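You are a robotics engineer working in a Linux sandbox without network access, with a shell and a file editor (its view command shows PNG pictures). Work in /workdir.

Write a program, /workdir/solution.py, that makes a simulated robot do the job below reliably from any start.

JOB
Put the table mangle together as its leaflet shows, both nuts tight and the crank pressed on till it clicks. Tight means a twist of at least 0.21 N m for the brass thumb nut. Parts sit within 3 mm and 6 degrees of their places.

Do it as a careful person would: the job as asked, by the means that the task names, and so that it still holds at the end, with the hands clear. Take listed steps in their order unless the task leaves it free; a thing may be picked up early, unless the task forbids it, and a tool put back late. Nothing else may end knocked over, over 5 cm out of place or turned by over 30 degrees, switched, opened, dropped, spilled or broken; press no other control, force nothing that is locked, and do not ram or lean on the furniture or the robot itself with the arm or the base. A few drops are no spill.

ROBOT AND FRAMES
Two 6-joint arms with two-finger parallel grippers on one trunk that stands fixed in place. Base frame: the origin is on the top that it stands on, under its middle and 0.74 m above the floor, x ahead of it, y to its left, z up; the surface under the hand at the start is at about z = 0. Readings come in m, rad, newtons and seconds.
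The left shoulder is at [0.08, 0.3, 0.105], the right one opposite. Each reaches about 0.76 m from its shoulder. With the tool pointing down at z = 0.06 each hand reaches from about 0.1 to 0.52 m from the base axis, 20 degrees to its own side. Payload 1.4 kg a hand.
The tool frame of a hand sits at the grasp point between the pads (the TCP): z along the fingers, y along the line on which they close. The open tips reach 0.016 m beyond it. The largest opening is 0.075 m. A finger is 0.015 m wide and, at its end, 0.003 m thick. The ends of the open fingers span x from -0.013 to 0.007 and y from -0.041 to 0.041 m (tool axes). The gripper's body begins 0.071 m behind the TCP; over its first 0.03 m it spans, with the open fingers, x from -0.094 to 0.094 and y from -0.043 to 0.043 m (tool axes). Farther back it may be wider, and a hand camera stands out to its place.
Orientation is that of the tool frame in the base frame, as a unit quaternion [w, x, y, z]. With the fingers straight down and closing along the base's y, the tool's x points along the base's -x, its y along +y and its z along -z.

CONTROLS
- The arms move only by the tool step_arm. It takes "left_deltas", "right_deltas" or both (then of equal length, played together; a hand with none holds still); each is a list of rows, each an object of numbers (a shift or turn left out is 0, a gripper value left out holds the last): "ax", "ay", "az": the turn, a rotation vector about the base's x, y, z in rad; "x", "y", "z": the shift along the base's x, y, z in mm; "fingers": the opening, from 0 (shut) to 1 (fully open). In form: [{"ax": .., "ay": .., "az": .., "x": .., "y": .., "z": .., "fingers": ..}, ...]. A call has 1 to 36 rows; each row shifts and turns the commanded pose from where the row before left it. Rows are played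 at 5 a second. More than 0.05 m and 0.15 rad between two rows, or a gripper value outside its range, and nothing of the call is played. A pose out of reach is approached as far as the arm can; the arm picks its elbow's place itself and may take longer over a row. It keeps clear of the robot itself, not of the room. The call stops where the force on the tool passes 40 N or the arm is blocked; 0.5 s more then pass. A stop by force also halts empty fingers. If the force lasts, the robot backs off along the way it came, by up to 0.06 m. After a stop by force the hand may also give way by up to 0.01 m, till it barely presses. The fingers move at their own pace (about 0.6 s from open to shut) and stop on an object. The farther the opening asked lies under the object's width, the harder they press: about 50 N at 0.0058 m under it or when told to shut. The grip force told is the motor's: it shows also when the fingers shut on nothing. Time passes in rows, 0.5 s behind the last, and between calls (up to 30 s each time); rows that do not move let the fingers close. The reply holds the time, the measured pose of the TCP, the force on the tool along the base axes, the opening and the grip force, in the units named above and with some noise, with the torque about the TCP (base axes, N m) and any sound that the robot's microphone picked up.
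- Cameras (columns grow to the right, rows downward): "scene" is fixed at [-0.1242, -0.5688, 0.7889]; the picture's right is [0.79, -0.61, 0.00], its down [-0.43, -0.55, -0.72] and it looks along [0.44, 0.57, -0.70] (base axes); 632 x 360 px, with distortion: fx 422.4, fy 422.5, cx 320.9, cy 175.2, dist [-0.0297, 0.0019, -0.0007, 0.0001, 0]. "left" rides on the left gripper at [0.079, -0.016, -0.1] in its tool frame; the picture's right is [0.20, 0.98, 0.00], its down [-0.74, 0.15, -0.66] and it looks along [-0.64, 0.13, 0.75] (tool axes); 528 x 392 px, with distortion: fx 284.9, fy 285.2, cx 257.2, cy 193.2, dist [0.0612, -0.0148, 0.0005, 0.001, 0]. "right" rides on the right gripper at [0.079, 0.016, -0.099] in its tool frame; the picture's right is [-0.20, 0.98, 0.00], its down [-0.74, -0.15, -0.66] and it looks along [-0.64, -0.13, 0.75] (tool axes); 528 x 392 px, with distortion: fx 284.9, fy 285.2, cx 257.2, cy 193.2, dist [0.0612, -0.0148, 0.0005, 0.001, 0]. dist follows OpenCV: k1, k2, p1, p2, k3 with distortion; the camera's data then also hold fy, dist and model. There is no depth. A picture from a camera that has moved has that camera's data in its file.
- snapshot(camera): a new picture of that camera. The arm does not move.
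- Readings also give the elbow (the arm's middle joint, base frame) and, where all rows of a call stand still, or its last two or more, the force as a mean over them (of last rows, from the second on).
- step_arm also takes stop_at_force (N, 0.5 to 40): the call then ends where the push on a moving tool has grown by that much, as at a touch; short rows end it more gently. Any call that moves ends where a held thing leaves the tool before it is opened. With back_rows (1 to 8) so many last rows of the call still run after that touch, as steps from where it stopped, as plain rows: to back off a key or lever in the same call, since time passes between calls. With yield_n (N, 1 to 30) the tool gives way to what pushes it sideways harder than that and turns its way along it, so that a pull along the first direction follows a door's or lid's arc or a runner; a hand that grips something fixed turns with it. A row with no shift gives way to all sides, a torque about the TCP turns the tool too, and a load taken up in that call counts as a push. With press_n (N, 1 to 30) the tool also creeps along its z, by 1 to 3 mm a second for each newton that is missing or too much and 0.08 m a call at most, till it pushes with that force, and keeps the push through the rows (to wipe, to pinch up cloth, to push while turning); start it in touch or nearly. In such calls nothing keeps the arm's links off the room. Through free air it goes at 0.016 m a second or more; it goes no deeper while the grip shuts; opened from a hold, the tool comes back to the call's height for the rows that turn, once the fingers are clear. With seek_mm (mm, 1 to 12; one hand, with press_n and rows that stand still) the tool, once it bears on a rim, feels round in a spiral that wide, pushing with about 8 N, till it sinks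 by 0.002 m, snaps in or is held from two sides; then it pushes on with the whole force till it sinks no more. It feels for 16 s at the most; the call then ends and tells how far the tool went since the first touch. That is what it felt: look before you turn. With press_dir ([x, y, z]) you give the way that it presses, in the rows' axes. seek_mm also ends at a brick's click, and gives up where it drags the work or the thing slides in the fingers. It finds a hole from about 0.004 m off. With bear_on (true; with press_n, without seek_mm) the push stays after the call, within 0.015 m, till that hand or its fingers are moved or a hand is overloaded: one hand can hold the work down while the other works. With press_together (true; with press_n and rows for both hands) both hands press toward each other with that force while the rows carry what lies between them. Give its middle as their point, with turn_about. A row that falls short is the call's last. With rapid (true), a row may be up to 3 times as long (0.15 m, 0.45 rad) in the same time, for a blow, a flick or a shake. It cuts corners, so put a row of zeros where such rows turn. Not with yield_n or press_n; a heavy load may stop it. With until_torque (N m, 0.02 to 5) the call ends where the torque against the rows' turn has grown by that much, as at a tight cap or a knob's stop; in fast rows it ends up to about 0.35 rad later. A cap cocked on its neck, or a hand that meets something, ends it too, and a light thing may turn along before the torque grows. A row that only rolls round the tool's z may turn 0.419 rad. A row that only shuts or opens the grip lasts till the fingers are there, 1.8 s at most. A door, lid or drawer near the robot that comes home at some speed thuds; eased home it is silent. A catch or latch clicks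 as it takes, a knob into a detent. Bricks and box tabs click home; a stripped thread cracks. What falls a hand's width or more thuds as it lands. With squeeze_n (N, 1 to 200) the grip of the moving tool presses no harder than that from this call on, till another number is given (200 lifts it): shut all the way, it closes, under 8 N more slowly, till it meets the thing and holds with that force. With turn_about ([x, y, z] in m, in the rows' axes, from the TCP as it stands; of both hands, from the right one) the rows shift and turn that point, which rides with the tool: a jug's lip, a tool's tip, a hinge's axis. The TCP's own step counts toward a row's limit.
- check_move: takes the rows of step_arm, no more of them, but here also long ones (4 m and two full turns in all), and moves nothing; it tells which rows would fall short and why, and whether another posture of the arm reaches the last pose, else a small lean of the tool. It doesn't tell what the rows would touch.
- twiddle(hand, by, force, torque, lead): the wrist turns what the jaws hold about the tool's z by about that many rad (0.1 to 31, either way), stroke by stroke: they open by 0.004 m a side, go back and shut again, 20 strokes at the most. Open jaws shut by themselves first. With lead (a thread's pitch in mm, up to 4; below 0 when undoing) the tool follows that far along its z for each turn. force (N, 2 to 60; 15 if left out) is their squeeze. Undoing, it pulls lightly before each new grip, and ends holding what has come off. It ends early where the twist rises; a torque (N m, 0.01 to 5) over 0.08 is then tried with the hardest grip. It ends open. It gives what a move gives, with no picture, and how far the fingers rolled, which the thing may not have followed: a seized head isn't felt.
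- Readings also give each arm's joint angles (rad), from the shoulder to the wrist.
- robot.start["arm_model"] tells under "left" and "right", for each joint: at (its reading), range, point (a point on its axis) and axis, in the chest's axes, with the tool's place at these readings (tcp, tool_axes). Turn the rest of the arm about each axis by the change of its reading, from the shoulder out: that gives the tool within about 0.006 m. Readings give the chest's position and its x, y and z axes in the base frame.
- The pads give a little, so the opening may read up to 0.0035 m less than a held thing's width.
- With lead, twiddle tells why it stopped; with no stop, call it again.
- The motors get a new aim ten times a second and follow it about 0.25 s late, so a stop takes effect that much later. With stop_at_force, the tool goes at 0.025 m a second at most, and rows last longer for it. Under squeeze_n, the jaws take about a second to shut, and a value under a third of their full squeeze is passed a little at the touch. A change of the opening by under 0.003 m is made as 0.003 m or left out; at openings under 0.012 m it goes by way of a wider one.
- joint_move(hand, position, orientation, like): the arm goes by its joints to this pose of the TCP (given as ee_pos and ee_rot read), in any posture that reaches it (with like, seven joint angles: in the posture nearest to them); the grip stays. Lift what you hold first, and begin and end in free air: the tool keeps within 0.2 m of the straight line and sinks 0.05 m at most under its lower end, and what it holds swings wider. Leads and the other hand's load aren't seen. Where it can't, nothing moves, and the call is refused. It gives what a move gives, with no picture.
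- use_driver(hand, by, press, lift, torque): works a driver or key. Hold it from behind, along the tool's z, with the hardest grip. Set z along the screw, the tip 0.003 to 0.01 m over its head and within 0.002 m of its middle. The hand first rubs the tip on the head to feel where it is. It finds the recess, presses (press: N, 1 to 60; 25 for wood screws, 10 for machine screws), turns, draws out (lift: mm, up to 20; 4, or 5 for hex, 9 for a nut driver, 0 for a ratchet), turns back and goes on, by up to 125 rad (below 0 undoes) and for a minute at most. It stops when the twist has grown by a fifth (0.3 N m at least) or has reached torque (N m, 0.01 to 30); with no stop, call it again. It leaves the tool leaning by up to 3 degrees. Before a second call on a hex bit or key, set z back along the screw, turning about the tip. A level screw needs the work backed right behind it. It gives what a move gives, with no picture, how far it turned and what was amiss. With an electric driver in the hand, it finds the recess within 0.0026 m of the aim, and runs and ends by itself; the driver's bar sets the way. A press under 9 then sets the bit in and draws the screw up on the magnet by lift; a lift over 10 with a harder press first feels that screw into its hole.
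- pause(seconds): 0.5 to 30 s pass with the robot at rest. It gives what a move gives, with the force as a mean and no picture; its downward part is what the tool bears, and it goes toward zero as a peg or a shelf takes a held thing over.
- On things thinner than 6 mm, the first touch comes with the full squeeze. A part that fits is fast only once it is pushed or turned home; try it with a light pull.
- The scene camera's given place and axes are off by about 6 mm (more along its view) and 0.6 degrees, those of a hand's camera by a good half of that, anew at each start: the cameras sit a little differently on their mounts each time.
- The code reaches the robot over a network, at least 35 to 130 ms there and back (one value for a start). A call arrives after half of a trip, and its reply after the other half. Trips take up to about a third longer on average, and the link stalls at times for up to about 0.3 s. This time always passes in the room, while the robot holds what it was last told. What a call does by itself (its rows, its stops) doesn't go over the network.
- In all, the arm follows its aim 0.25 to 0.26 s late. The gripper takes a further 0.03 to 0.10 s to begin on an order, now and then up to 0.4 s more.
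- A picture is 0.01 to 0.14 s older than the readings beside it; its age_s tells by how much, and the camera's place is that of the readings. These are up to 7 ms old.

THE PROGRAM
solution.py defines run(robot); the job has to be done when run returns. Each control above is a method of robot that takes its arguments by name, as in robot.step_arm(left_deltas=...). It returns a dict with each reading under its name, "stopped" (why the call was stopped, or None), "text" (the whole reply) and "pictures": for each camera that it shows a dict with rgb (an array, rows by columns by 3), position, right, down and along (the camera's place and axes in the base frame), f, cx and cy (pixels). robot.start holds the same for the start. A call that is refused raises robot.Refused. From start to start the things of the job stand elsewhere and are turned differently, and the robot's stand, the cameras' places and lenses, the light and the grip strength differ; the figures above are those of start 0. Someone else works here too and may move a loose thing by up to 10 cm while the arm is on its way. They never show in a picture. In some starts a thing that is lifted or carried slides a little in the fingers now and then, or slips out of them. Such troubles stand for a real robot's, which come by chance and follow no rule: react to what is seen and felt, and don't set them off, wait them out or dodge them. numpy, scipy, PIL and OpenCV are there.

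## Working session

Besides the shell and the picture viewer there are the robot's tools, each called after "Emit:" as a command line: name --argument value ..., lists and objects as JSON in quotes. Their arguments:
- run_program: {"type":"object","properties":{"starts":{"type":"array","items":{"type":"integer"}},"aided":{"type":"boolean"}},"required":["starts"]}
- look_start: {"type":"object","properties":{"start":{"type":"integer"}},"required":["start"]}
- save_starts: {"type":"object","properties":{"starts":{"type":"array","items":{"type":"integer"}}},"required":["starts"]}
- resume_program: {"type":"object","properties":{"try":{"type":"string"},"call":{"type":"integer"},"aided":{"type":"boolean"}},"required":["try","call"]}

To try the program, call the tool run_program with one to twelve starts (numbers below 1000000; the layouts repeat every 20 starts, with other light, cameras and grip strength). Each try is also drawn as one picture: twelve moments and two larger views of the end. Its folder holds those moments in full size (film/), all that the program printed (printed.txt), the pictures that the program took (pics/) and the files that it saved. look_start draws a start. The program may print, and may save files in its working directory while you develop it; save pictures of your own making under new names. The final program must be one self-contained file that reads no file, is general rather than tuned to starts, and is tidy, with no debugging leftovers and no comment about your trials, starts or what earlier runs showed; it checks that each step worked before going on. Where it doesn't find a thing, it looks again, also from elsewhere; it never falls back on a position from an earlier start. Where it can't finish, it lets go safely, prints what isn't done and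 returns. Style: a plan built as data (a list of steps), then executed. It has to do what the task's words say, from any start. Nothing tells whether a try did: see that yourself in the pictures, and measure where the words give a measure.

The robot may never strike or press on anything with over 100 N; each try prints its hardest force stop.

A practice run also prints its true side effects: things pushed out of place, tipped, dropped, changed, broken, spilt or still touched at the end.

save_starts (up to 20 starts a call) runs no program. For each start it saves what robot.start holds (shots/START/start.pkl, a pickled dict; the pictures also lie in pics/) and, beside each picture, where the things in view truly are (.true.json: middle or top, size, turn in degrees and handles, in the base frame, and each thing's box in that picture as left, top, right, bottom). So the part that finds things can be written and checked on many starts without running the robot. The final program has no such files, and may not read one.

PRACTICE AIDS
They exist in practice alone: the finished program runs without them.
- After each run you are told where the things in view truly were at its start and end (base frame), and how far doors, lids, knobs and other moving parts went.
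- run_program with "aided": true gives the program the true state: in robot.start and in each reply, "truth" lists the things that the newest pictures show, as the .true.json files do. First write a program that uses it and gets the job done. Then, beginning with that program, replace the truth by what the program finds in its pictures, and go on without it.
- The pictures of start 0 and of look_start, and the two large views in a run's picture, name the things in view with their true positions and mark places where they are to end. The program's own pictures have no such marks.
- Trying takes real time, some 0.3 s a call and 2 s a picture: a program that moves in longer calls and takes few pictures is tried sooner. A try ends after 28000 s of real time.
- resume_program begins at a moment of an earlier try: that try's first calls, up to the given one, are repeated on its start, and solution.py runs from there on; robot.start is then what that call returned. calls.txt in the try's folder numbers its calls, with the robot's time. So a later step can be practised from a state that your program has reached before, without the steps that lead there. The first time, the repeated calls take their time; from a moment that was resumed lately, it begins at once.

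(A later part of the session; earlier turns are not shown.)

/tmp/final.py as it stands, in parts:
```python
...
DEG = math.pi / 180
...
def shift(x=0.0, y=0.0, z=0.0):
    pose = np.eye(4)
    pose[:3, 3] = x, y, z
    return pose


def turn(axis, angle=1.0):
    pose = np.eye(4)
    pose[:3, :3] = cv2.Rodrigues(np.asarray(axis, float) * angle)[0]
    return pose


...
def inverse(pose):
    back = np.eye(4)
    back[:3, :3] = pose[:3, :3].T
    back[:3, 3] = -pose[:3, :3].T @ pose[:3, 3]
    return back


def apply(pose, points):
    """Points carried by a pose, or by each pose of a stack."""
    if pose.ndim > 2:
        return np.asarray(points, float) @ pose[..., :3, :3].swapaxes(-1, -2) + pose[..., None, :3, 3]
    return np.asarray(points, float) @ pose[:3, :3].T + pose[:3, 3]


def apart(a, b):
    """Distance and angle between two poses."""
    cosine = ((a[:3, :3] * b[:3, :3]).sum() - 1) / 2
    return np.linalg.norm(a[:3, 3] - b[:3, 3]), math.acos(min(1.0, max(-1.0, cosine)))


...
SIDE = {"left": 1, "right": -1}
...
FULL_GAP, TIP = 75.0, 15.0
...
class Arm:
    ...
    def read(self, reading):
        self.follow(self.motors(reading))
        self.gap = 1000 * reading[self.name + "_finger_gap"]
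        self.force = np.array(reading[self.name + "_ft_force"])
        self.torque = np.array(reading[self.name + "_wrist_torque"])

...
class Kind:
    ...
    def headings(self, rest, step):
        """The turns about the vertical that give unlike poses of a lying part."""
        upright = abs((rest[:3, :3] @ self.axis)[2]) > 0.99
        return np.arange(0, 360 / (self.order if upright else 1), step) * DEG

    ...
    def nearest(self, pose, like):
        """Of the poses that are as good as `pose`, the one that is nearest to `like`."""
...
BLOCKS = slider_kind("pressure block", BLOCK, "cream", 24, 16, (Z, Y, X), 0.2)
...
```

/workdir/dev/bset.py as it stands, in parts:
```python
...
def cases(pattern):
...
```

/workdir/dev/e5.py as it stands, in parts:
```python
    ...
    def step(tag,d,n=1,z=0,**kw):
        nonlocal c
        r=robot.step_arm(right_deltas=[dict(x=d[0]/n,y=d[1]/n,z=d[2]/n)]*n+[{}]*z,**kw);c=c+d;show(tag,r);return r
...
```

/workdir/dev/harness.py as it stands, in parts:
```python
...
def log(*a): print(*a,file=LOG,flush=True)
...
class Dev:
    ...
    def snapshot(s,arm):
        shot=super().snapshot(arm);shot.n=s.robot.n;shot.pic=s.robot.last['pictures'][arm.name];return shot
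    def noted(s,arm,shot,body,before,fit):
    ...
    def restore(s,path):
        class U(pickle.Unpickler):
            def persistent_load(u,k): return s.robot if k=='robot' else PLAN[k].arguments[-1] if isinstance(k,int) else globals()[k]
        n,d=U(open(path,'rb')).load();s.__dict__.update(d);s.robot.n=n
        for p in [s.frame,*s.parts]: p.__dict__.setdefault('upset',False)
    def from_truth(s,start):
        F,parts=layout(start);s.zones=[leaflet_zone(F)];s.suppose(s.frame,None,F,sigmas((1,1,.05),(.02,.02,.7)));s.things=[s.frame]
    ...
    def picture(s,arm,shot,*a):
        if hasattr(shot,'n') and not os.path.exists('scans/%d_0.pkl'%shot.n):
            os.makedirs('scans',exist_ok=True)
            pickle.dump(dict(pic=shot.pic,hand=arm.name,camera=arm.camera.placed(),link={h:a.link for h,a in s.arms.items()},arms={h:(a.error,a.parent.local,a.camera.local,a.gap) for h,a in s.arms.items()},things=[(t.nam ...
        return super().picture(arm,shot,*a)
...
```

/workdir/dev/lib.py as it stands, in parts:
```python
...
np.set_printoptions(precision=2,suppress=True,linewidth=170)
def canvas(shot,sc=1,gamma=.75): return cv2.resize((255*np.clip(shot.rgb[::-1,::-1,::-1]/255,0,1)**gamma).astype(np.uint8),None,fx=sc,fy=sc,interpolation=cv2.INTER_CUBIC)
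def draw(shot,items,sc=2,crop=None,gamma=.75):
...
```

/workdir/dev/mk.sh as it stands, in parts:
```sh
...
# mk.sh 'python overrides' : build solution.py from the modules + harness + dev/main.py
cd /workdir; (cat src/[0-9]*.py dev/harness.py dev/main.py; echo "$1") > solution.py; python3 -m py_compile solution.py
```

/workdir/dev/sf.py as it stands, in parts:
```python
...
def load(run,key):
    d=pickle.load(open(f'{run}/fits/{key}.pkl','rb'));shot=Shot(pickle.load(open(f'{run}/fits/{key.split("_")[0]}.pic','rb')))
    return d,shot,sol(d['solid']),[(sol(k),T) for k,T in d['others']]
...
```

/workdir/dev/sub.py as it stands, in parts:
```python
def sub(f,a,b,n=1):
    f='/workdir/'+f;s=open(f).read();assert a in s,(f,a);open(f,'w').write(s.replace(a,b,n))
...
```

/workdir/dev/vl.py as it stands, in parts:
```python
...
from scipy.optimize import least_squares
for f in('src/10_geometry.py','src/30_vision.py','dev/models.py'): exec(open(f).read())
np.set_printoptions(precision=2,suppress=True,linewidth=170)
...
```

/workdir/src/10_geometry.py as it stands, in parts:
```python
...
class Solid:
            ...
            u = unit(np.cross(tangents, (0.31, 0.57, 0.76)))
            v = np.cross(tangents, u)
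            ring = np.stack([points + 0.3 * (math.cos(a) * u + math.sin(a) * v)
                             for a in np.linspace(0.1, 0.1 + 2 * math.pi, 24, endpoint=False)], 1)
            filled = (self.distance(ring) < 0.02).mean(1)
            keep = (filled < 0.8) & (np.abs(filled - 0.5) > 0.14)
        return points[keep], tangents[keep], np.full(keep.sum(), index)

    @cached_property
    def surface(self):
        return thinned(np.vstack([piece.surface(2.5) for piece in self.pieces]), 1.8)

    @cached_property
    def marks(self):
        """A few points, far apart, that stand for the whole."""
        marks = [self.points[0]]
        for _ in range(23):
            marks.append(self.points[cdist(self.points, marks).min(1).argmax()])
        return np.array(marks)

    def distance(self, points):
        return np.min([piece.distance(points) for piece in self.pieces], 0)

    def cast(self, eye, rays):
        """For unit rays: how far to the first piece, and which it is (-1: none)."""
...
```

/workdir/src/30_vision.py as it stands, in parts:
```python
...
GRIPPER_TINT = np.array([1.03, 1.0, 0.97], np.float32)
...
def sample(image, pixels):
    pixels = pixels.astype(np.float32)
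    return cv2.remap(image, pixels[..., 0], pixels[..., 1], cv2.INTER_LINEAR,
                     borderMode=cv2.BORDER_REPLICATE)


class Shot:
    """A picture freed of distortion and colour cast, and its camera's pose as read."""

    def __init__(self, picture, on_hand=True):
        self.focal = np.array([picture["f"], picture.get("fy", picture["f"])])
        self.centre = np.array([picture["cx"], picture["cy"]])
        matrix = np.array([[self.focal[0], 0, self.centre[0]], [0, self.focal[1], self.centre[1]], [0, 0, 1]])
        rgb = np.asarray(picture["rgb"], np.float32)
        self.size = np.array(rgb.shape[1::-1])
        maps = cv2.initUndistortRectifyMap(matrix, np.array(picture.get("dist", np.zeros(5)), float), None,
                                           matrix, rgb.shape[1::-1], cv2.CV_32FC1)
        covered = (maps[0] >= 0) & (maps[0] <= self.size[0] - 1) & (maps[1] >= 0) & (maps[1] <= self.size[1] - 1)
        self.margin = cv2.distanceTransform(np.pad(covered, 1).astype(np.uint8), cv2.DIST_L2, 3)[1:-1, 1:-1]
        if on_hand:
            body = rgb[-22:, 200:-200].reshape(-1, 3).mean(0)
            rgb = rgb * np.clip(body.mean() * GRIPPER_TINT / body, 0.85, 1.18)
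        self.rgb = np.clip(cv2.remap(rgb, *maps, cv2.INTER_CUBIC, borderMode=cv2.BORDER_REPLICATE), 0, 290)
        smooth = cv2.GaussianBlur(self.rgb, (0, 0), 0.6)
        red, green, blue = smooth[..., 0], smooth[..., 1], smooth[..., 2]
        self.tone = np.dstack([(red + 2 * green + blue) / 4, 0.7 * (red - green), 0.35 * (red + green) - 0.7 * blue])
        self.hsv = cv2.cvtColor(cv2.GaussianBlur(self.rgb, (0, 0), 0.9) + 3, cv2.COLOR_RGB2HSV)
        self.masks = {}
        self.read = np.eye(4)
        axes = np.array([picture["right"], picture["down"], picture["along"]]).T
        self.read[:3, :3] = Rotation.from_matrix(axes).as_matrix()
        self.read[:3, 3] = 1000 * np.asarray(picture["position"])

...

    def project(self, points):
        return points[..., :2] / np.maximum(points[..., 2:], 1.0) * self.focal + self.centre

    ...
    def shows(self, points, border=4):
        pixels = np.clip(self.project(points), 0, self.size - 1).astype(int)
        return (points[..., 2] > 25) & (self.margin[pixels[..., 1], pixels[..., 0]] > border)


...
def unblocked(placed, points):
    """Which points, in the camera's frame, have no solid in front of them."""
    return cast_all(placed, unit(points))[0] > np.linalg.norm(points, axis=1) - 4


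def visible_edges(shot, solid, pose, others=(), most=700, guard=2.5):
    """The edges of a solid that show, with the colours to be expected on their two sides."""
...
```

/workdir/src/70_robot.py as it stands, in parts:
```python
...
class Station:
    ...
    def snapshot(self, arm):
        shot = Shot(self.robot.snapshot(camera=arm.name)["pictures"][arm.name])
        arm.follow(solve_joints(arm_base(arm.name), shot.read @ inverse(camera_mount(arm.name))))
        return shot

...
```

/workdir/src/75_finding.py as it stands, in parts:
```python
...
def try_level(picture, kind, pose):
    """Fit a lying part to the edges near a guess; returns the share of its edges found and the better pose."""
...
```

View /workdir/v/a.png

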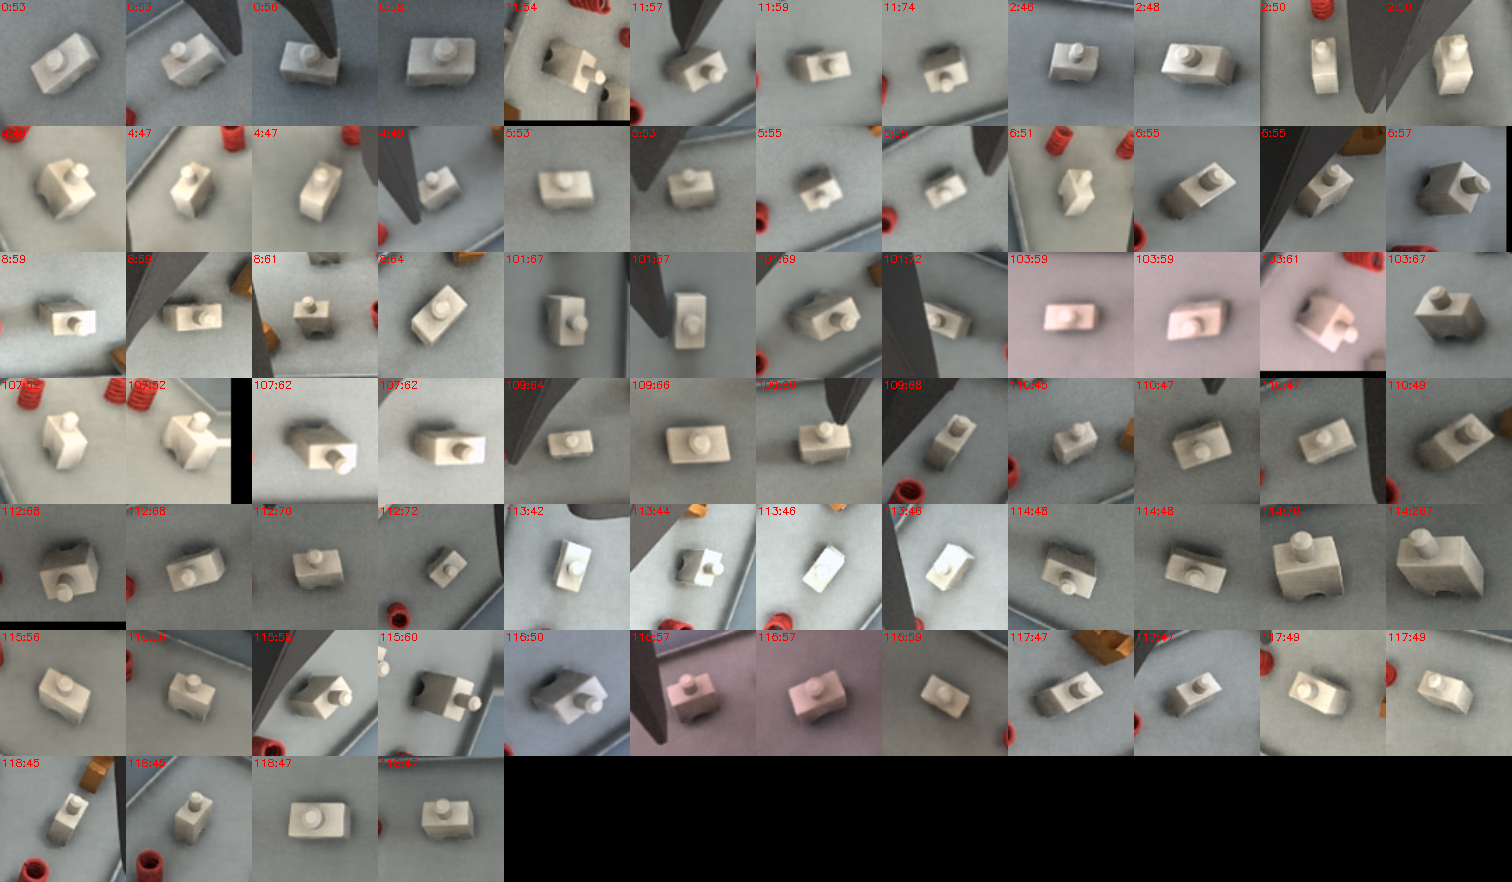

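```bash
cd /workdir; export OMP_NUM_THREADS=1; cat > /tmp/wb.py <<'EOF'
exec(open('/workdir/dev/lib.py').read())
for run in ['025_start103','025_start116','025_start107']:
  for hand in 'left','right':
    G=[];W=[]
    for f in sorted(glob.glob(f'/workdir/runs/{run}/scans/*_0.pkl'),key=lambda f:int(f.split('/')[-1].split('_')[0]))[:40]:
        d=pickle.load(open(f,'rb'))
        if d['hand']!=hand: continue
        rgb=np.asarray(d['pic']['rgb'],np.float32);b=rgb[-22:,200:-200].reshape(-1,3).mean(0);G.append((f.split('/')[-1][:-6],b.mean()*GRIPPER_TINT/b,b.mean(),rgb.reshape(-1,3).mean(0)))
    print(run,hand,' '.join('%s:%.2f/%.2f'%(n,g[0]/g[1],g[2]/g[1]) for n,g,_,_ in G[:16]))
    print('   mean',' '.join('%.2f/%.2f'%(m[0]/m[1],m[2]/m[1]) for n,g,_,m in G[:16]))
EOF
python3 /tmp/wb.py; cat src/70_robot.py
```

```text
025_start103 left 22:1.01/1.06 30:1.11/1.05 59:1.15/1.06 61:1.17/1.05 63:1.08/0.99 70:1.13/1.00 72:1.09/0.91 74:1.09/0.96 81:1.09/0.98 84:1.00/1.10 90:1.07/1.04 92:0.94/1.16 228:1.03/0.99 274:1.10/0.96 481:1.07/0.99 930:1.09/0.99
   mean 0.97/0.91 0.95/0.94 0.98/0.93 0.98/0.91 1.00/0.93 0.95/0.93 0.99/0.92 0.97/0.89 0.94/0.91 0.94/0.91 0.95/0.96 0.98/0.93 1.00/0.90 1.02/0.89 0.90/0.93 1.00/0.89
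025_start103 right 17:1.03/1.00 19:1.03/1.00 25:1.03/1.01 27:1.03/1.01 67:1.02/1.03 78:1.02/1.02 87:1.03/1.01 95:1.04/0.99 97:1.03/1.02 99:1.02/1.04 101:1.01/1.05 160:1.01/1.03 163:1.03/1.01 165:1.02/1.03 317:1.05/0.98 354:1.01/1.06
   mean 0.97/0.95 0.97/0.94 0.93/0.96 1.01/0.89 0.94/0.96 0.93/0.94 1.00/0.89 1.01/0.84 0.95/0.95 1.03/0.83 0.96/0.95 0.94/0.94 0.93/0.99 0.95/0.96 0.98/0.94 0.94/0.96
025_start116 left 46:1.00/0.95 54:0.96/1.04 62:0.98/1.00 64:0.96/1.05 66:0.96/1.03 68:0.96/1.02 71:0.97/1.01 74:0.96/1.04 81:0.96/1.03 83:0.96/1.03 90:1.01/0.96 228:0.98/1.02 276:1.00/0.95 529:0.95/1.05 978:0.99/0.97 1018:0.96/1.05
   mean 1.04/0.92 1.04/0.89 1.02/0.93 0.91/0.93 0.94/0.95 0.98/0.93 0.98/0.93 0.94/0.93 0.98/0.93 0.99/0.92 0.95/0.96 1.03/0.96 1.06/0.90 0.92/0.93 1.02/0.92 1.00/0.94
025_start116 right 16:1.05/0.97 50:0.96/1.14 57:1.20/1.09 59:1.06/0.97 78:1.01/1.01 86:1.07/0.95 94:1.03/0.96 162:1.01/0.99 316:0.99/0.99 357:1.00/0.99 416:1.00/1.00 455:1.10/1.01 457:1.07/0.95 459:1.06/0.97 462:0.98/1.08 464:0.95/1.07
   mean 1.00/0.94 0.99/0.94 0.97/0.97 0.98/0.94 0.98/0.98 0.97/0.95 1.00/0.93 0.99/0.95 1.00/0.96 0.99/0.94 1.01/0.91 0.97/0.97 0.97/0.97 1.04/0.85 1.02/0.92 1.02/0.93
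025_start107 left 20:1.06/0.97 26:1.06/0.98 52:1.08/0.96 59:1.05/0.99 69:1.03/1.05 71:1.01/1.06 74:1.02/1.04 76:1.06/0.97 84:1.05/1.00 91:1.02/1.06 195:1.07/0.97 240:1.07/0.97 324:1.07/0.97 330:1.02/1.06 337:1.02/1.06 339:1.05/1.01
   mean 0.97/0.93 0.93/0.96 0.95/0.93 0.91/0.95 0.94/0.92 0.90/0.92 0.90/0.95 0.93/0.97 0.86/0.92 0.89/0.94 0.96/0.91 0.98/0.90 0.94/0.96 0.92/0.94 0.95/0.90 0.98/0.90
025_start107 right 16:1.00/1.04 23:0.96/1.10 56:1.02/1.02 62:1.02/1.04 64:0.97/1.15 66:1.01/1.08 79:0.99/1.07 81:0.97/1.08 88:0.96/1.13 94:0.95/1.23 97:1.08/1.09 134:1.09/1.12 282:0.95/1.13 318:1.01/1.05 320:0.96/1.12 327:1.02/1.02
   mean 0.98/0.93 1.03/0.88 0.97/0.92 0.96/0.94 1.02/0.84 1.00/0.88 1.03/0.84 1.07/0.85 1.09/0.82 1.01/0.86 0.99/0.89 1.01/0.85 0.99/0.90 0.95/0.93 1.05/0.89 0.96/0.95


# ----------------------------------------------------------------------------
# Moving and looking
# ----------------------------------------------------------------------------

PARKED = {hand: np.array([0.95 * side, -0.45, 1.0, 1.35, 0, 0]) for hand, side in SIDE.items()}
GOOD_FIT, FRAME_FIT, REST_FIT = 0.3, 0.42, 0.38
CLUTTER = 60.0


class Blocked(Trouble):
    """There is no clear way, and nothing has moved."""


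class Dropped(Trouble):
    """The part has left the fingers."""


class Station:
    """The robot, and all that is known of the table before it."""

    def __init__(self, robot, kinds):
        self.robot, self.belief = robot, Belief()
        self.arms = {hand: Arm(hand, self.belief, robot.start) for hand in SIDE}
        self.frame, *self.parts = [self.belief.add(Part(kind), np.zeros(6)) for kind in (FRAMES, *kinds)]
        self.things, self.zones, self.clicks = [], [], 0

    def other(self, arm):
        return self.arms["left" if arm.name == "right" else "right"]

    def space(self, arm, without=(), parked=False, coming=()):
        """An arm's free space with the other one parked, or as it is and in the postures to come."""
        other = self.other(arm)
        placed = [(thing.solid, thing.placed()) for thing in self.things if thing is not arm.load and thing not in without]
        return Space(arm, placed, self.zones, other, PARKED[other.name] if parked else [other.joints, *coming])

    def call(self, control, **arguments):
        reply = getattr(self.robot, control)(**arguments)
        for arm in self.arms.values():
            arm.read(reply)
        self.clicks += "click" in reply["text"] or "snap" in reply["text"]
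        return reply

    def play(self, arm, path, fingers=None, free=True, leads=0.0, **options):
        """Go along a path of joint angles; `free` tells that nothing is touched on the way."""
        path = np.atleast_2d(path)
        if (arm.room(path) < -0.35).any():
            raise Trouble("a pose is out of the arm's reach")
        start = arm.joints
        for first in range(0, len(path), 36):
            piece, piece_leads = path[first:first + 36], np.broadcast_to(leads, path.shape)[first:first + 36]
            rows = arm.rows(piece, fingers, piece_leads)
            if len(piece) > 1:
                arm.link = piece[-2] - arm.offsets
            try:
                reply = self.call("step_arm", **{arm.name + "_deltas": rows}, **options)
            except self.robot.Refused as refusal:
                self.call("pause", seconds=0.5)
                arm.lose_aim()
                raise Trouble(str(refusal)) from None
            if reply["stopped"]:
                arm.aim = link_poses(arm_base(arm.name), arm.motor_joints)[-1]
                raise (Dropped if "left the tool" in reply["stopped"] else Trouble)(reply["stopped"])
            if "out of reach" in reply["text"]:
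                arm.lose_aim()
                free = False
        arm.travelled(np.abs(np.diff([start, *path], axis=0)).sum(0).max())
        moved = np.abs(path - start).max(0) * LEVER > 0.2
        if free and moved.any():
            arm.learn_drive(moved)

    def straight(self, arm, tool, step=8.0, **options):
        """Move the tool along a straight line, by so many mm a row."""
        start = arm.placed()
        distance, angle = apart(start, tool)
        count = int(max(distance, 250 * angle) / step) + 1
        self.play(arm, arm.solve(np.array([blend(start, tool, (k + 1) / count) for k in range(count)])), **options)

    def settle(self, arm, tool, tolerance=0.6, tries=5, loose=Z):
        """Correct what friction leaves of a move, mainly across the loose way; tells how far off the tool still is."""
        for attempt in range(tries + 1):
            error = (arm.placed() - tool)[:3, 3]
            off = math.hypot(np.linalg.norm(error - 0.65 * (error @ loose) * loose), 40 * apart(arm.placed(), tool)[1])
            if off < tolerance or attempt == tries:
                return off
            self.straight(arm, tool)

    def travel(self, arm, joints, fingers=None, space=None):
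        """Go through free air to a posture, with the fingers narrowed before or widened after."""
        if fingers is not None and fingers < arm.gap - 3:
            self.set_fingers(arm, fingers)
        space, load = space or self.space(arm), arm.burden
        route = next(filter(None, (space.route(arm.joints, joints, arm.gap, load, margin) for margin in (16, 8, 4))), None)
        if route is None:
            raise Blocked("no clear way")
        self.play(arm, joint_path(arm, arm.joints, route, 1.0 if load is None else 0.6))
        tool = link_poses(arm.parent.local, joints)[-1]
        if self.settle(arm, tool, 2.5, 2) > 6 and arm.room(joints) > 0.03:
            arm.lose_aim()
        if self.settle(arm, tool, 6, 2) > 12:
            raise Trouble("the arm did not get where it was sent")
        if fingers is not None and fingers > arm.gap + 3:
            self.set_fingers(arm, fingers)

    def park(self, arm):
        if np.abs(arm.joints - PARKED[arm.name]).max() > 0.15:
            self.travel(arm, PARKED[arm.name])

    def set_fingers(self, arm, gap, **options):
        """Open or shut the fingers, and give them more time if they have neither got there nor met anything."""
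        gap = float(np.clip(gap, 0, FULL_GAP))
        reply = self.call("step_arm", **{arm.name + "_deltas": [{"fingers": gap / FULL_GAP}, {}]}, **options)
        if abs(arm.gap - gap) > 3 and reply[arm.name + "_grip_force"] < 4:
            self.call("pause", seconds=0.8)

    def snapshot(self, arm):
        shot = Shot(self.robot.snapshot(camera=arm.name)["pictures"][arm.name])
        arm.follow(solve_joints(arm_base(arm.name), shot.read @ inverse(camera_mount(arm.name))))
        return shot

    def in_sight(self, arm, without=None):
        """The solids that can hide something from an arm's camera, with their poses in it."""
        back, other = inverse(arm.camera.placed()), self.other(arm)
        solids = [(body.solid, body) for body in (arm, other, *self.things) if body is not without]
        return [(solid, back @ body.placed()) for solid, body in (*solids, (OWN_PALM, arm), (WRIST, other))]

    def suppose(self, part, parent, pose, sigma):
        self.belief.assume(part, parent, pose)
        self.belief.widen(part, part.wobble(sigma))

    def measure(self, arm, shot, body):
        """Fit a body to a picture and, if it is there, learn from that. Tells whether it was."""
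        pose, slope = relative(arm.camera, body), self.belief.slope(arm.camera, body)
        extents, spans, rough = body.solid.extents, body.solid.spans, 0.2 if body is self.frame or body is arm else 0.6
        line = pose[:3, :3].T @ apply(pose, body.solid.marks.mean(0))
        noise = np.diag(np.square([0.2] * 3 + list(rough * 1.3 / spans)))
        noise[:3, :3] += np.outer(line, line) * (rough / np.median(extents)) ** 2
        prior = slope @ self.belief.covariance @ slope.T + noise + np.diag(np.square([0.4] * 3 + list(0.4 / spans)))
        least, fair = (FRAME_FIT, 0.48) if body is self.frame else (GOOD_FIT, 0.58)
        others = self.in_sight(arm, body)
        fit = best_fit(shot, body.solid, pose, prior, others, least + 0.1)
        if body is not arm and fit.support < fair and fit.count >= FEW_EDGES:
            wide = best_fit(shot, body.solid, pose, prior + body.straying(), others, fair + 0.1)
            if wide.support > max(fit.support + 0.15, 0.5) and wide.support * wide.count > max(20, 1.25 * fit.support * fit.count):
                fit, prior = wide, prior + body.straying()
                self.belief.widen(body, body.straying())
                self.strayed(body, wide)
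        self.noted(arm, shot, body, pose, fit)
        if fit.support < least or fit.count < FEW_EDGES:
            return False
        soften = np.linalg.inv(np.eye(6) + 0.5 * fit.information @ noise)
        evidence = (fit.information + np.linalg.inv(prior)) @ fit.values
        self.belief.learn(slope, 0.5 * soften @ fit.information, 0.5 * soften @ evidence)
        return True

    def look(self, arm, *bodies):
        """Take a picture and measure the frame and the bodies in it; tells whether all of these were there."""
        shot = self.snapshot(arm)
        if self.frame not in bodies:
            self.measure(arm, shot, self.frame)
        return all([self.measure(arm, shot, body) for body in bodies])

    def take_view(self, arm, joints, points, worth, hiding, coming=()):
        """Go to the best of some postures for seeing points; worth(rows, eyes, shown) rates some of them."""
        cameras, other = link_poses(arm.parent.local, joints)[-1] @ arm.camera.local, self.other(arm)
        backs = np.linalg.inv(cameras)
        seen = apply(backs, points)
        shown = unhidden(arm.name, seen)

        def ranked(rows):
            effort = 0.05 * np.abs(joints[rows] - arm.joints).sum(1)
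            return rows[np.argsort(effort - worth(rows, cameras[rows, :3, 3], shown[rows]))]

        solids = [(thing.solid, thing.placed()) for thing in (*hiding, other)] + [(WRIST, other.placed())]
        space, order, clear = self.space(arm, coming=coming), ranked(np.arange(len(joints))), []
        for first in range(0, len(order), 80):
            batch = order[first:first + 80]
            clear += list(batch[space.clearance(joints[batch], FULL_GAP, floor=CLUTTER) > 18][:7])
            if len(clear) > 50:
                break
        for k in clear:
            shown[k] &= unblocked([(solid, backs[k] @ pose) for solid, pose in solids], seen[k])
        for k in ranked(np.array(clear, int))[:6]:
            with suppress(Blocked):
                self.travel(arm, joints[k], FULL_GAP, space)
                return True
        return False

    def view(self, arm, body, unlike=(), coming=(), overhead=False):
        """Take the camera to where it learns most about a body, in a posture unlike the given ones."""
        pose, marks = body.placed(), body.solid.marks
        doubt, middle = self.belief.doubt(None if body is self.frame else self.frame, body), apply(pose, marks.mean(0))
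        joints = viewpoints(arm, middle, (160, 210, 270, 340))
        novelty = np.zeros(len(joints))
        if len(unlike):
            novelty = np.linalg.norm((joints[:, None] - unlike) * (1.5, 1, 1, 1, 1, 0.5), axis=2).min(1).clip(0, 1.4)

        def worth(rows, eyes, shown):
            steepness = np.minimum(unit(eyes - middle)[:, 2], 0.8)
            return (2 * sharpness(doubt, marks, apply(inverse(pose), eyes), shown) + 0.8 * novelty[rows]
                    + 2 * shown.mean(1) + 6 * overhead * (steepness + shown.mean(1)))

        hiding = [thing for thing in self.things if thing is not body]
        return self.take_view(arm, joints, apply(pose, marks), worth, hiding, coming)

    def inspect(self, arm, body, unlike=()):
        """Look at a body from a good place; tells whether it was there."""
        return self.view(arm, body, unlike) and self.look(arm, body)

    def calibrate_camera(self, arm):
        """Find how the camera sits on its mount from the fingers in its pictures."""
        for gap in (25, 50, FULL_GAP):
            self.set_fingers(arm, gap)
            self.measure(arm, self.snapshot(arm), arm)

    def calibrate_arms(self):
        """Find each arm's errors from the frame, seen with the wrist in unlike postures."""
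        for arm in self.arms.values():
            self.park(self.other(arm))
            taken, good = [arm.joints], 0
            while good < 5:
                good += self.inspect(arm, self.frame, taken)
                taken.append(arm.joints)
                if len(taken) > 12:
                    raise Trouble("the frame cannot be made out")
```

```bash
cd /workdir; export OMP_NUM_THREADS=1; cat > /tmp/wb.py <<'EOF'
exec(open('/workdir/dev/bset.py').read().split("if __name__")[0])
R={}
_S=Shot
class Shot(_S):
    def __init__(s,p,*a,**k):
        super().__init__(p,*a,**k);rgb=np.asarray(p['rgb'],np.float32);b=rgb[-22:,200:-200].reshape(-1,3).mean(0);s.gain=np.clip(b.mean()*GRIPPER_TINT/b,.85,1.18)
for tag,j,arm,shot,parts in cases('025*'):
    pic=j.picture(arm,shot);r=R.setdefault((tag.split(':')[0],arm.name),([],[]));r[0].append(shot.gain)
    for k,T in parts:
        if k is not BLOCKS: continue
        p=apply(inverse(pic.camera),T[:3,3]+np.array([(x,y,0) for x in(-8,0,8) for y in (-38,-32,32,38)]))
        if (shot.shows(p)&unblocked(pic.others,p)).mean()<1 or np.linalg.norm(p.mean(0))>480: continue
        c=np.median(sample(shot.rgb,shot.project(p)[None])[0],0);r[1].append((c,c/shot.gain))
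A=[];B=[];C=[]
for k,(g,c) in R.items():
    if len(c)<2: continue
    c=np.array(c);f=lambda c:np.log(c[:,[0,2]]/c[:,1:2]);m=c[:,1]*np.median(g,0)
    A+=list(f(c[:,0]));B+=list(f(c[:,1]));C+=list(f(m));print(k,len(c),'own',f(c[:,0]).std(0).round(3),'raw',f(c[:,1]).std(0).round(3),f(c[:,1]).mean(0))
for n,v in (('own',A),('raw',B),('median',C)): print(n,np.mean(v,0),np.std(v,0).round(3).tolist())
EOF
python3 /tmp/wb.py
```

```text
Traceback (most recent call last):
  File "/tmp/wb.py", line 1, in <module>
    exec(open('/workdir/dev/bset.py').read().split("if __name__")[0])
    ~~~~^^^^^^^^^^^^^^^^^^^^^^^^^^^^^^^^^^^^^^^^^^^^^^^^^^^^^^^^^^^^^
  File "<string>", line 2
    exec(open('/workdir/dev/ev.py').read().split("
                                                 ^
SyntaxError: unterminated string literal (detected at line 2)
```

```bash
cd /workdir; export OMP_NUM_THREADS=1; sed -i 's/split("if __name__")\[0\])$/split("\\nif __name__")[0])/' dev/bset.py /tmp/wb.py; python3 /tmp/wb.py
```

```text
('025_101', 'right') 4 own [0.01 0.02] raw [0. 0.] [-0.07 -0.01]
('025_103', 'left') 2 own [0.02 0.  ] raw [0.01 0.  ] [-0.03 -0.04]
('025_103', 'right') 6 own [0.03 0.03] raw [0.03 0.02] [-0.04 -0.05]
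('025_107', 'left') 2 own [0.03 0.04] raw [0. 0.] [-0.06 -0.05]
('025_107', 'right') 9 own [0.05 0.05] raw [0.02 0.01] [-0.02 -0.08]
('025_109', 'right') 3 own [0.02 0.03] raw [0.01 0.01] [-0.08  0.04]
('025_110', 'right') 9 own [0.01 0.02] raw [0.01 0.01] [-0.09 -0.03]
('025_112', 'right') 8 own [0.01 0.02] raw [0.01 0.  ] [-0.09  0.02]
('025_113', 'right') 8 own [0.02 0.03] raw [0. 0.] [-0.01 -0.06]
('025_114', 'right') 5 own [0.01 0.01] raw [0.01 0.02] [-0.01 -0.07]
('025_115', 'right') 7 own [0.01 0.02] raw [0. 0.] [-0.06  0.01]
('025_115', 'left') 2 own [0.02 0.01] raw [0.02 0.01] [-0.03 -0.02]
('025_116', 'right') 12 own [0.07 0.06] raw [0.   0.01] [-0.02 -0.05]
('025_117', 'right') 6 own [0.02 0.04] raw [0.01 0.01] [ 0.01 -0.07]
('025_118', 'right') 7 own [0.01 0.03] raw [0. 0.] [-0.04  0.03]
own [-0.01 -0.03] [0.0430000014603138, 0.04100000113248825]
raw [-0.04 -0.03] [0.03200000151991844, 0.039000000804662704]
median [-0.02 -0.04] [0.020999999716877937, 0.019999999552965164]
```

```bash
cd /workdir; export OMP_NUM_THREADS=1; cat dev/sub.py; grep -n "Shot(" src/*.py dev/*.py | grep -v "^dev/sol_\|^dev/x" | cut -c1-140; sed -n 1,60p src/40_arm.py; grep -n "^class Arm" -A32 src/50_belief.py
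```

```text
def sub(f,a,b,n=1):
    f='/workdir/'+f;s=open(f).read();assert a in s,(f,a);open(f,'w').write(s.replace(a,b,n))
def between(f,a,b,new):
    f='/workdir/'+f;s=open(f).read();i=s.index(a);j=s.index(b,i+1) if b else len(s);open(f,'w').write(s[:i]+new+s[j:])
src/70_robot.py:118:        shot = Shot(self.robot.snapshot(camera=arm.name)["pictures"][arm.name])
src/75_finding.py:119:        self.ground = Ground(Shot(robot.start["pictures"]["scene"], on_hand=False))
dev/col.py:11:        shot=Shot(pickle.load(open(f'{run}/fits/{n}.pic','rb')));back=d['pose']@inverse(F)
dev/ev.py:8:    return j.arms[d['hand']],Shot(d['pic'])
dev/fing.py:8:    sh=Shot(pic);M=MOUNT(h);S=both(D,g)
dev/fr.py:8:    views.append(dict(shot=Shot(L[i]['pic']),pose=inverse(Tc)@TF,cov=cov(3,3,3,.02,.02,.02),others=[(FG,G),(BODY,G)]))
dev/kc.py:21:            sh=Shot(e['pic']);G=both(D_finger,e['r'][h+'_finger_gap']*1e3)
dev/kc.py:29:            sh=Shot(e['pic']);q=joints(e['r'],h);T=sh.read@inverse(M)
dev/parts.py:14:    sh=SH[i]=Shot(L[i]['pic']);h=L[i]['h'];G=inverse(MOUNT(h)@motion(np.array(MM[h])));C0=sh.read@motion(np.array(MM[h]))
dev/rp.py:11:    sh=Shot(d['pic']);return j.arms[d['hand']],sh,int(f.split('/')[-1].split('_')[0])
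dev/sf.py:5:    d=pickle.load(open(f'{run}/fits/{key}.pkl','rb'));shot=Shot(pickle.load(open(f'{run}/fits/{key.split("_")[0]}.pic','rb')))
dev/ss.py:8:    d=pickle.load(open(f,'rb'));im=canvas(Shot(d['pic']),sc);cv2.putText(im,n+d['hand'][0],(3,14),0,.5,(255,255,255));ims.append


# ----------------------------------------------------------------------------
# The arm: kinematics and shape. Joints: base, shoulder, elbow, pitch, yaw, roll.
# ----------------------------------------------------------------------------

SIDE = {"left": 1, "right": -1}
UPPER, FORE, BEND = 264.0, math.hypot(245, 60), math.atan2(60, 245)
LINKS = np.array([(0, 0, 0), (20, 0, 105), (0, 0, UPPER), (-60, 0, 245), (0, 0, 74), (0, 0, 0), (44, 0, 166.4)])
AXES = (2, 1, 1, 1, 0, 2)
LOWEST = np.array([-2.58, -1.535, BEND + 0.22, -1.535, -1.535, -2.059])
HIGHEST = np.array([2.58, 2.059, 3.054, 1.535, 1.535, 2.059])
FULL_GAP, TIP = 75.0, 15.0


def arm_base(hand):
    return shift(60, 300 * SIDE[hand], 0)


def camera_mount(hand):
    mount = shift(79.2, -16 * SIDE[hand], -99.6)
    mount[:3, :3] = Rotation.from_euler("xyz", [-41.107, 0, 90 - 11.7 * SIDE[hand]], degrees=True).as_matrix()
    return mount


def link_poses(base, joints):
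    """The poses of the six links and of the tool, for one set of joint angles or a stack of them."""
    joints = np.asarray(joints, float)
    cos, sin = np.cos(joints), np.sin(joints)
    pose, poses = base, []
    for k, axis in enumerate(AXES):
        i, j = (axis + 1) % 3, (axis + 2) % 3
        step = np.tile(shift(*LINKS[k]), joints.shape[:-1] + (1, 1))
        step[..., i, i] = step[..., j, j] = cos[..., k]
        step[..., j, i], step[..., i, j] = sin[..., k], -sin[..., k]
        pose = pose @ step
        poses.append(pose)
    return poses + [pose @ shift(*LINKS[6])]


def solve_joints(base, tool):
    """Joint angles for a tool pose or a stack of them; nan where the arm is too short."""
    tool = inverse(base) @ tool
    wrist = tool[..., :3, 3] - tool[..., :3, :3] @ LINKS[6]
    swing = np.arctan2(wrist[..., 1], wrist[..., 0])
    cos, sin = np.cos(swing)[..., None], np.sin(swing)[..., None]
    out, side = cos * tool[..., 0, :] + sin * tool[..., 1, :], cos * tool[..., 1, :] - sin * tool[..., 0, :]
    pitch = np.arctan2(out[..., 2], tool[..., 2, 2]) % (2 * math.pi)
    far = np.hypot(wrist[..., 0], wrist[..., 1]) - LINKS[1, 0] - LINKS[4, 2] * np.sin(pitch)
    high = wrist[..., 2] - LINKS[1, 2] - LINKS[4, 2] * np.cos(pitch)
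    cosine = (far ** 2 + high ** 2 - UPPER ** 2 - FORE ** 2) / (2 * UPPER * FORE)
    elbow = np.arccos(np.where(np.abs(cosine) < 1, cosine, np.nan))
    shoulder = np.arctan2(far, high) - np.arctan2(FORE * np.sin(elbow), UPPER + FORE * np.cos(elbow))
    return np.stack([swing, shoulder, elbow + BEND, pitch - shoulder - elbow - BEND,
                     -np.arcsin(np.clip(side[..., 2], -1, 1)), np.arctan2(side[..., 0], side[..., 1])], -1)


def joint_room(joints):
    """How far the joints are from their limits, the stretched arm and the wrist's dead point."""
    room = np.minimum(joints - LOWEST, HIGHEST - joints).min(-1)
103:class Arm:
104-    """An arm, and as a body of the belief its tool frame.
105-
106-    Joint angles are the true ones; only `aim` and `link` are in the motors' terms.
107-    """
108-
109-    def __init__(self, hand, belief, reading):
110-        self.name, self.belief = hand, belief
111-        self.load = self.grasp = self.escape = None
112-        self.parent = belief.add(Body("base", None, arm_base(hand)), sigmas((14, 9, 7), (0.35, 0.65, 0.5)))
113-        self.error = np.zeros(12)
114-        belief.add(self, np.r_[OFFSET_SIGMA, SLACK_SIGMA])
115-        self.camera = belief.add(Body("camera", None, camera_mount(hand), self), sigmas((2.5, 2.5, 3.5), 0.25))
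116-        self.link = self.motors(reading)
117-        self.aim, self.push = link_poses(arm_base(hand), self.link)[-1], np.zeros(6)
118-        self.bias, self.band, self.weight, self.weighs_at = np.zeros(6), FRICTION.copy(), 0.0, np.zeros(3)
119-        self.drive_doubt = np.diag(np.square(np.r_[np.full(6, 0.2 * DEG), 0.3 * FRICTION, 0]))
120-        self.gap = FULL_GAP
121-        self.read(reading)
122-        belief.learn(belief.slope(None, self)[:3], np.eye(3) / TOOL_SIGMA ** 2, np.zeros(3))
123-
124-    @property
125-    def offsets(self):
126-        return self.error[:6] + self.error[6:]
127-
128-    @property
129-    def joints(self):
130-        return self.link + self.offsets
131-
132-    @property
133-    def solid(self):
134-        return fingers_solid(round(self.gap, 1))
135-
```

```bash
cd /workdir; export OMP_NUM_THREADS=1; cat > /tmp/e.py <<'EOF'
exec(open('/workdir/dev/sub.py').read())
sub('src/30_vision.py','''class Shot:
    """A picture freed of distortion and colour cast, and its camera's pose as read."""

    def __init__(self, picture, on_hand=True):''','''def whitening(picture):
    """The gains that make the gripper's body grey in a hand camera's picture."""
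    body = np.asarray(picture["rgb"], np.float32)[-22:, 200:-200].mean((0, 1))
    return np.clip(body.mean() * GRIPPER_TINT / body, 0.85, 1.18)


class Shot:
    """A picture freed of distortion and colour cast, and its camera's pose as read."""

    def __init__(self, picture, gains):''')
sub('src/30_vision.py','''        if on_hand:
            body = rgb[-22:, 200:-200].reshape(-1, 3).mean(0)
            rgb = rgb * np.clip(body.mean() * GRIPPER_TINT / body, 0.85, 1.18)
        self.rgb = np.clip(cv2.remap(rgb, *maps,''','''        self.rgb = np.clip(cv2.remap(rgb * gains, *maps,''')
sub('src/30_vision.py','''    def project(self, points):''','''    @cached_property
    def grain(self):
        """For each pixel the direction of the step there as a doubled angle, the longer the clearer the step."""
        dx, dy = (cv2.Sobel(self.tone, -1, *order, scale=1 / 8) for order in ((1, 0), (0, 1)))
        power = (dx * dx + dy * dy).sum(2)
        usual = (1.5 + 0.012 * self.tone[..., 0]) ** 2 + 0.6 * power + 0.4 * cv2.dilate(power, np.ones((5, 5)))
        return np.dstack([(dx * dx - dy * dy).sum(2), 2 * (dx * dy).sum(2)]) / usual[..., None]

    def project(self, points):''')
sub('src/75_finding.py','on_hand=False','1.0')
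sub('src/70_robot.py','''        shot = Shot(self.robot.snapshot(camera=arm.name)["pictures"][arm.name])
''','''        picture = self.robot.snapshot(camera=arm.name)["pictures"][arm.name]
        arm.gains.append(whitening(picture))
        shot = Shot(picture, np.median(arm.gains, 0))
''')
sub('src/50_belief.py','''        self.gap = FULL_GAP
        self.read(reading)''','''        self.gap, self.gains = FULL_GAP, []
        self.read(reading)''')
sub('dev/lib.py','def canvas(','''_Shot=Shot
class Shot(_Shot):
    def __init__(s,p,gains=None): super().__init__(p,p.get('gains',whitening(p)) if gains is None else gains)
def canvas(''')
sub('dev/harness.py',"shot.pic=s.robot.last['pictures'][arm.name];","shot.pic=s.robot.last['pictures'][arm.name];shot.pic['gains']=np.median(arm.gains,0);")
sub('dev/harness.py',"        for p in [s.frame,*s.parts]: p.__dict__.setdefault('upset',False)","        for p in [s.frame,*s.parts]: p.__dict__.setdefault('upset',False)\n        for a in s.arms.values(): a.__dict__.setdefault('gains',[])")
EOF
python3 /tmp/e.py
cat > /tmp/g.py <<'EOF'
# put median gains into old scans
exec(open('/workdir/dev/lib.py').read())
for run in glob.glob('/workdir/runs/02[1-5]*'):
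    D={f:pickle.load(open(f,'rb')) for f in glob.glob(run+'/scans/*_0.pkl')}
    for h in SIDE:
        g=[whitening(d['pic']) for d in D.values() if d['hand']==h]
        for f,d in D.items():
            if d['hand']==h: d['pic']['gains']=np.median(g,0);pickle.dump(d,open(f,'wb'))
EOF
time python3 /tmp/g.py
cat > /tmp/t.py <<'EOF'
exec(open('/workdir/dev/bset.py').read().split("\nif __name__")[0])
def slide(pic,kind,rest,point,span=22,step=10):
    shot,camera,others=pic;back=inverse(camera);grain=cv2.GaussianBlur(shot.grain,(0,0),.8)
    pitch=1.2*np.linalg.norm(point-camera[:3,3])/shot.focal[0];a=np.arange(-span,span+.1,pitch)
    moves=np.stack([*np.meshgrid(a,a),np.zeros((len(a),len(a)))],-1).reshape(-1,3);out=[]
    for angle in kind.headings(kind.rests[rest],step):
        pose=shift(*point)@turn(Z,angle)@kind.rests[rest];e=visible_edges(shot,kind.solid,back@pose,(),60)
        if len(e.points)<20: continue
        px=shot.project(apply(back@pose,e.points)+(moves@back[:3,:3].T)[:,None]);n=e.normals
        sc=(sample(grain,px)*np.c_[n[:,0]**2-n[:,1]**2,2*n[:,0]*n[:,1]]).sum(2).mean(1);k=sc.argmax();out.append((sc[k],shift(*moves[k])@pose))
    return sorted(out,key=lambda o:-o[0])
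if __name__=='__main__':
  rng=np.random.default_rng(0)
  for tag,j,arm,shot,parts in cases(sys.argv[1]):
    pic=j.picture(arm,shot)
    for k,T in parts:
        if k is not BLOCKS: continue
        p=apply(inverse(pic.camera)@T,k.load);d=np.linalg.norm(p.mean(0))
        if (shot.shows(p)&unblocked(pic.others,p)).mean()<.9 or d>520: continue
        t=time.time();c=np.r_[T[:2,3]+rng.normal(0,6,2),2];r=[slide(pic,k,i,c) for i in range(3)];t=time.time()-t
        sup=[try_level(pic,k,x[0][1])[0] for x in r]
        e=apart(r[0][0][1],k.nearest(T,r[0][0][1]))
        print(tag,'d%.0f'%d,'err %.0f/%.0f'%(e[0],e[1]/DEG),'sc',np.array([x[0][0] for x in r]),'sup',np.array(sup),'t%.1f'%t)
EOF
python3 /tmp/t.py '025_start1[01][2-7]' | head -70
```

```text
025_103:59 d311 err 2/1 sc [0.51 0.24 0.45] sup [0.78 0.15 0.65] t0.4
025_103:59 d321 err 3/1 sc [0.36 0.22 0.34] sup [0.63 0.24 0.45] t0.3
025_103:61 d332 err 5/1 sc [0.36 0.29 0.29] sup [0.64 0.48 0.49] t0.3
025_103:67 d269 err 2/1 sc [0.31 0.27 0.26] sup [0.68 0.35 0.34] t0.5
025_103:87 d320 err 2/1 sc [0.39 0.26 0.41] sup [0.76 0.44 0.71] t0.4
025_103:97 d237 err 4/1 sc [0.36 0.25 0.35] sup [0.81 0.49 0.7 ] t0.5
025_103:99 d365 err 4/9 sc [0.32 0.28 0.28] sup [0.86 0.61 0.67] t0.3
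025_103:99 d307 err 4/1 sc [0.32 0.25 0.31] sup [0.84 0.54 0.67] t0.4
025_103:101 d220 err 4/1 sc [0.46 0.24 0.31] sup [0.77 0.33 0.58] t0.6
025_103:101 d216 err 4/1 sc [0.51 0.32 0.54] sup [0.76 0.38 0.81] t0.6
025_103:165 d235 err 3/1 sc [0.41 0.27 0.28] sup [0.64 0.37 0.51] t0.5
025_103:165 d222 err 4/1 sc [0.39 0.19 0.42] sup [0.78 0.37 0.67] t0.6
025_103:317 d209 err 2/1 sc [0.43 0.22 0.43] sup [0.72 0.3  0.67] t0.6
025_103:317 d221 err 3/1 sc [0.36 0.27 0.43] sup [0.65 0.3  0.58] t0.6
025_107:52 d321 err 3/3 sc [0.29 0.22 0.24] sup [0.62 0.31 0.45] t0.3
025_107:52 d359 err 3/3 sc [0.29 0.25 0.27] sup [0.6  0.49 0.52] t0.3
025_107:62 d290 err 5/47 sc [0.32 0.26 0.27] sup [0.44 0.44 0.37] t0.4
025_107:62 d267 err 5/3 sc [0.33 0.28 0.33] sup [0.68 0.31 0.64] t0.4
025_107:66 d365 err 3/7 sc [0.38 0.28 0.26] sup [0.83 0.44 0.71] t0.3
025_107:66 d312 err 3/7 sc [0.35 0.28 0.29] sup [0.79 0.49 0.68] t0.3
025_107:74 d389 err 3/3 sc [0.24 0.2  0.22] sup [0.63 0.47 0.52] t0.3
025_107:94 d281 err 5/47 sc [0.31 0.26 0.31] sup [0.34 0.33 0.45] t0.4
025_107:97 d307 err 4/7 sc [0.3  0.22 0.26] sup [0.71 0.54 0.56] t0.4
025_107:134 d333 err 4/3 sc [0.35 0.23 0.26] sup [0.75 0.47 0.38] t0.3
025_107:134 d285 err 3/7 sc [0.29 0.23 0.28] sup [0.72 0.4  0.57] t0.4
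025_107:282 d206 err 3/3 sc [0.29 0.21 0.25] sup [0.54 0.31 0.35] t0.7
025_112:68 d261 err 4/3 sc [0.34 0.25 0.29] sup [0.73 0.35 0.51] t0.4
025_112:68 d242 err 4/3 sc [0.36 0.24 0.33] sup [0.76 0.32 0.6 ] t0.5
025_112:70 d285 err 3/3 sc [0.39 0.25 0.26] sup [0.79 0.37 0.66] t0.4
025_112:72 d316 err 5/3 sc [0.38 0.21 0.25] sup [0.87 0.37 0.59] t0.3
025_112:72 d306 err 6/3 sc [0.41 0.17 0.35] sup [0.92 0.52 0.78] t0.3
025_112:74 d245 err 6/3 sc [0.32 0.23 0.31] sup [0.8  0.26 0.62] t0.5
025_112:76 d312 err 4/3 sc [0.28 0.2  0.24] sup [0.66 0.29 0.51] t0.4
025_112:78 d208 err 4/3 sc [0.36 0.25 0.28] sup [0.79 0.49 0.63] t0.7
025_112:292 d267 err 7/7 sc [0.28 0.25 0.31] sup [0.75 0.41 0.71] t0.5
025_113:42 d269 err 4/0 sc [0.44 0.26 0.4 ] sup [0.77 0.41 0.68] t0.4
025_113:44 d374 err 5/0 sc [0.3  0.19 0.22] sup [0.78 0.45 0.59] t0.3
025_113:46 d273 err 6/0 sc [0.38 0.21 0.32] sup [0.77 0.16 0.76] t0.5
025_113:46 d281 err 4/0 sc [0.33 0.23 0.34] sup [0.67 0.26 0.6 ] t0.4
025_113:48 d259 err 6/0 sc [0.33 0.3  0.3 ] sup [0.74 0.47 0.  ] t0.5
025_113:50 d298 err 3/0 sc [0.33 0.25 0.25] sup [0.72 0.38 0.5 ] t0.4
025_113:50 d282 err 3/0 sc [0.47 0.26 0.39] sup [0.83 0.38 0.72] t0.4
025_113:56 d511 err 7/10 sc [0.2  0.25 0.21] sup [0.71 0.41 0.46] t0.2
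025_113:83 d283 err 5/0 sc [0.46 0.26 0.41] sup [0.82 0.45 0.79] t0.4
025_113:85 d237 err 3/0 sc [0.33 0.24 0.24] sup [0.75 0.41 0.57] t0.5
025_113:85 d209 err 4/0 sc [0.36 0.24 0.33] sup [0.7  0.32 0.58] t0.6
025_113:298 d267 err 4/0 sc [0.25 0.22 0.32] sup [0.62 0.31 0.61] t0.5
025_114:48 d297 err 3/2 sc [0.36 0.21 0.23] sup [0.72 0.46 0.68] t0.4
025_114:48 d273 err 2/2 sc [0.35 0.22 0.33] sup [0.73 0.4  0.67] t0.4
025_114:76 d196 err 7/2 sc [0.36 0.23 0.3 ] sup [0.76 0.38 0.58] t0.7
025_114:267 d209 err 6/2 sc [0.36 0.22 0.25] sup [0.75 0.34 0.6 ] t0.7
025_114:267 d253 err 7/2 sc [0.35 0.24 0.27] sup [0.76 0.4  0.57] t0.5
025_115:56 d282 err 3/2 sc [0.38 0.22 0.31] sup [0.66 0.33 0.56] t0.4
025_115:56 d313 err 3/2 sc [0.33 0.2  0.27] sup [0.74 0.46 0.51] t0.4
025_115:58 d295 err 5/2 sc [0.35 0.25 0.27] sup [0.74 0.54 0.49] t0.4
025_115:60 d341 err 4/2 sc [0.38 0.26 0.3 ] sup [0.81 0.53 0.65] t0.3
025_115:60 d291 err 4/2 sc [0.35 0.25 0.26] sup [0.82 0.52 0.66] t0.4
025_115:64 d227 err 4/2 sc [0.31 0.25 0.25] sup [0.67 0.37 0.44] t0.6
025_115:71 d325 err 4/8 sc [0.27 0.23 0.23] sup [0.67 0.42 0.51] t0.3
025_115:71 d376 err 4/8 sc [0.27 0.23 0.2 ] sup [0.68 0.48 0.23] t0.3
025_115:75 d317 err 5/2 sc [0.33 0.25 0.36] sup [0.72 0.36 0.63] t0.3
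025_115:77 d290 err 3/2 sc [0.43 0.33 0.35] sup [0.76 0.36 0.73] t0.4
025_115:79 d390 err 9/28 sc [0.31 0.33 0.3 ] sup [0.42 0.43 0.26] t0.3
025_115:296 d264 err 2/2 sc [0.3  0.26 0.26] sup [0.65 0.4  0.51] t0.4
025_115:296 d232 err 5/2 sc [0.32 0.23 0.26] sup [0.64 0.29 0.36] t0.5
025_116:50 d276 err 2/2 sc [0.3  0.23 0.24] sup [0.68 0.33 0.32] t0.4
025_116:57 d265 err 4/2 sc [0.34 0.25 0.25] sup [0.76 0.46 0.22] t0.5
025_116:57 d236 err 3/8 sc [0.34 0.23 0.24] sup [0.72 0.36 0.62] t0.5
025_116:59 d266 err 3/2 sc [0.57 0.23 0.39] sup [0.88 0.36 0.76] t0.5
025_116:59 d272 err 3/2 sc [0.47 0.22 0.4 ] sup [0.82 0.41 0.68] t0.4
real	0m4.201s
user	0m1.810s
sys	0m1.021s
```

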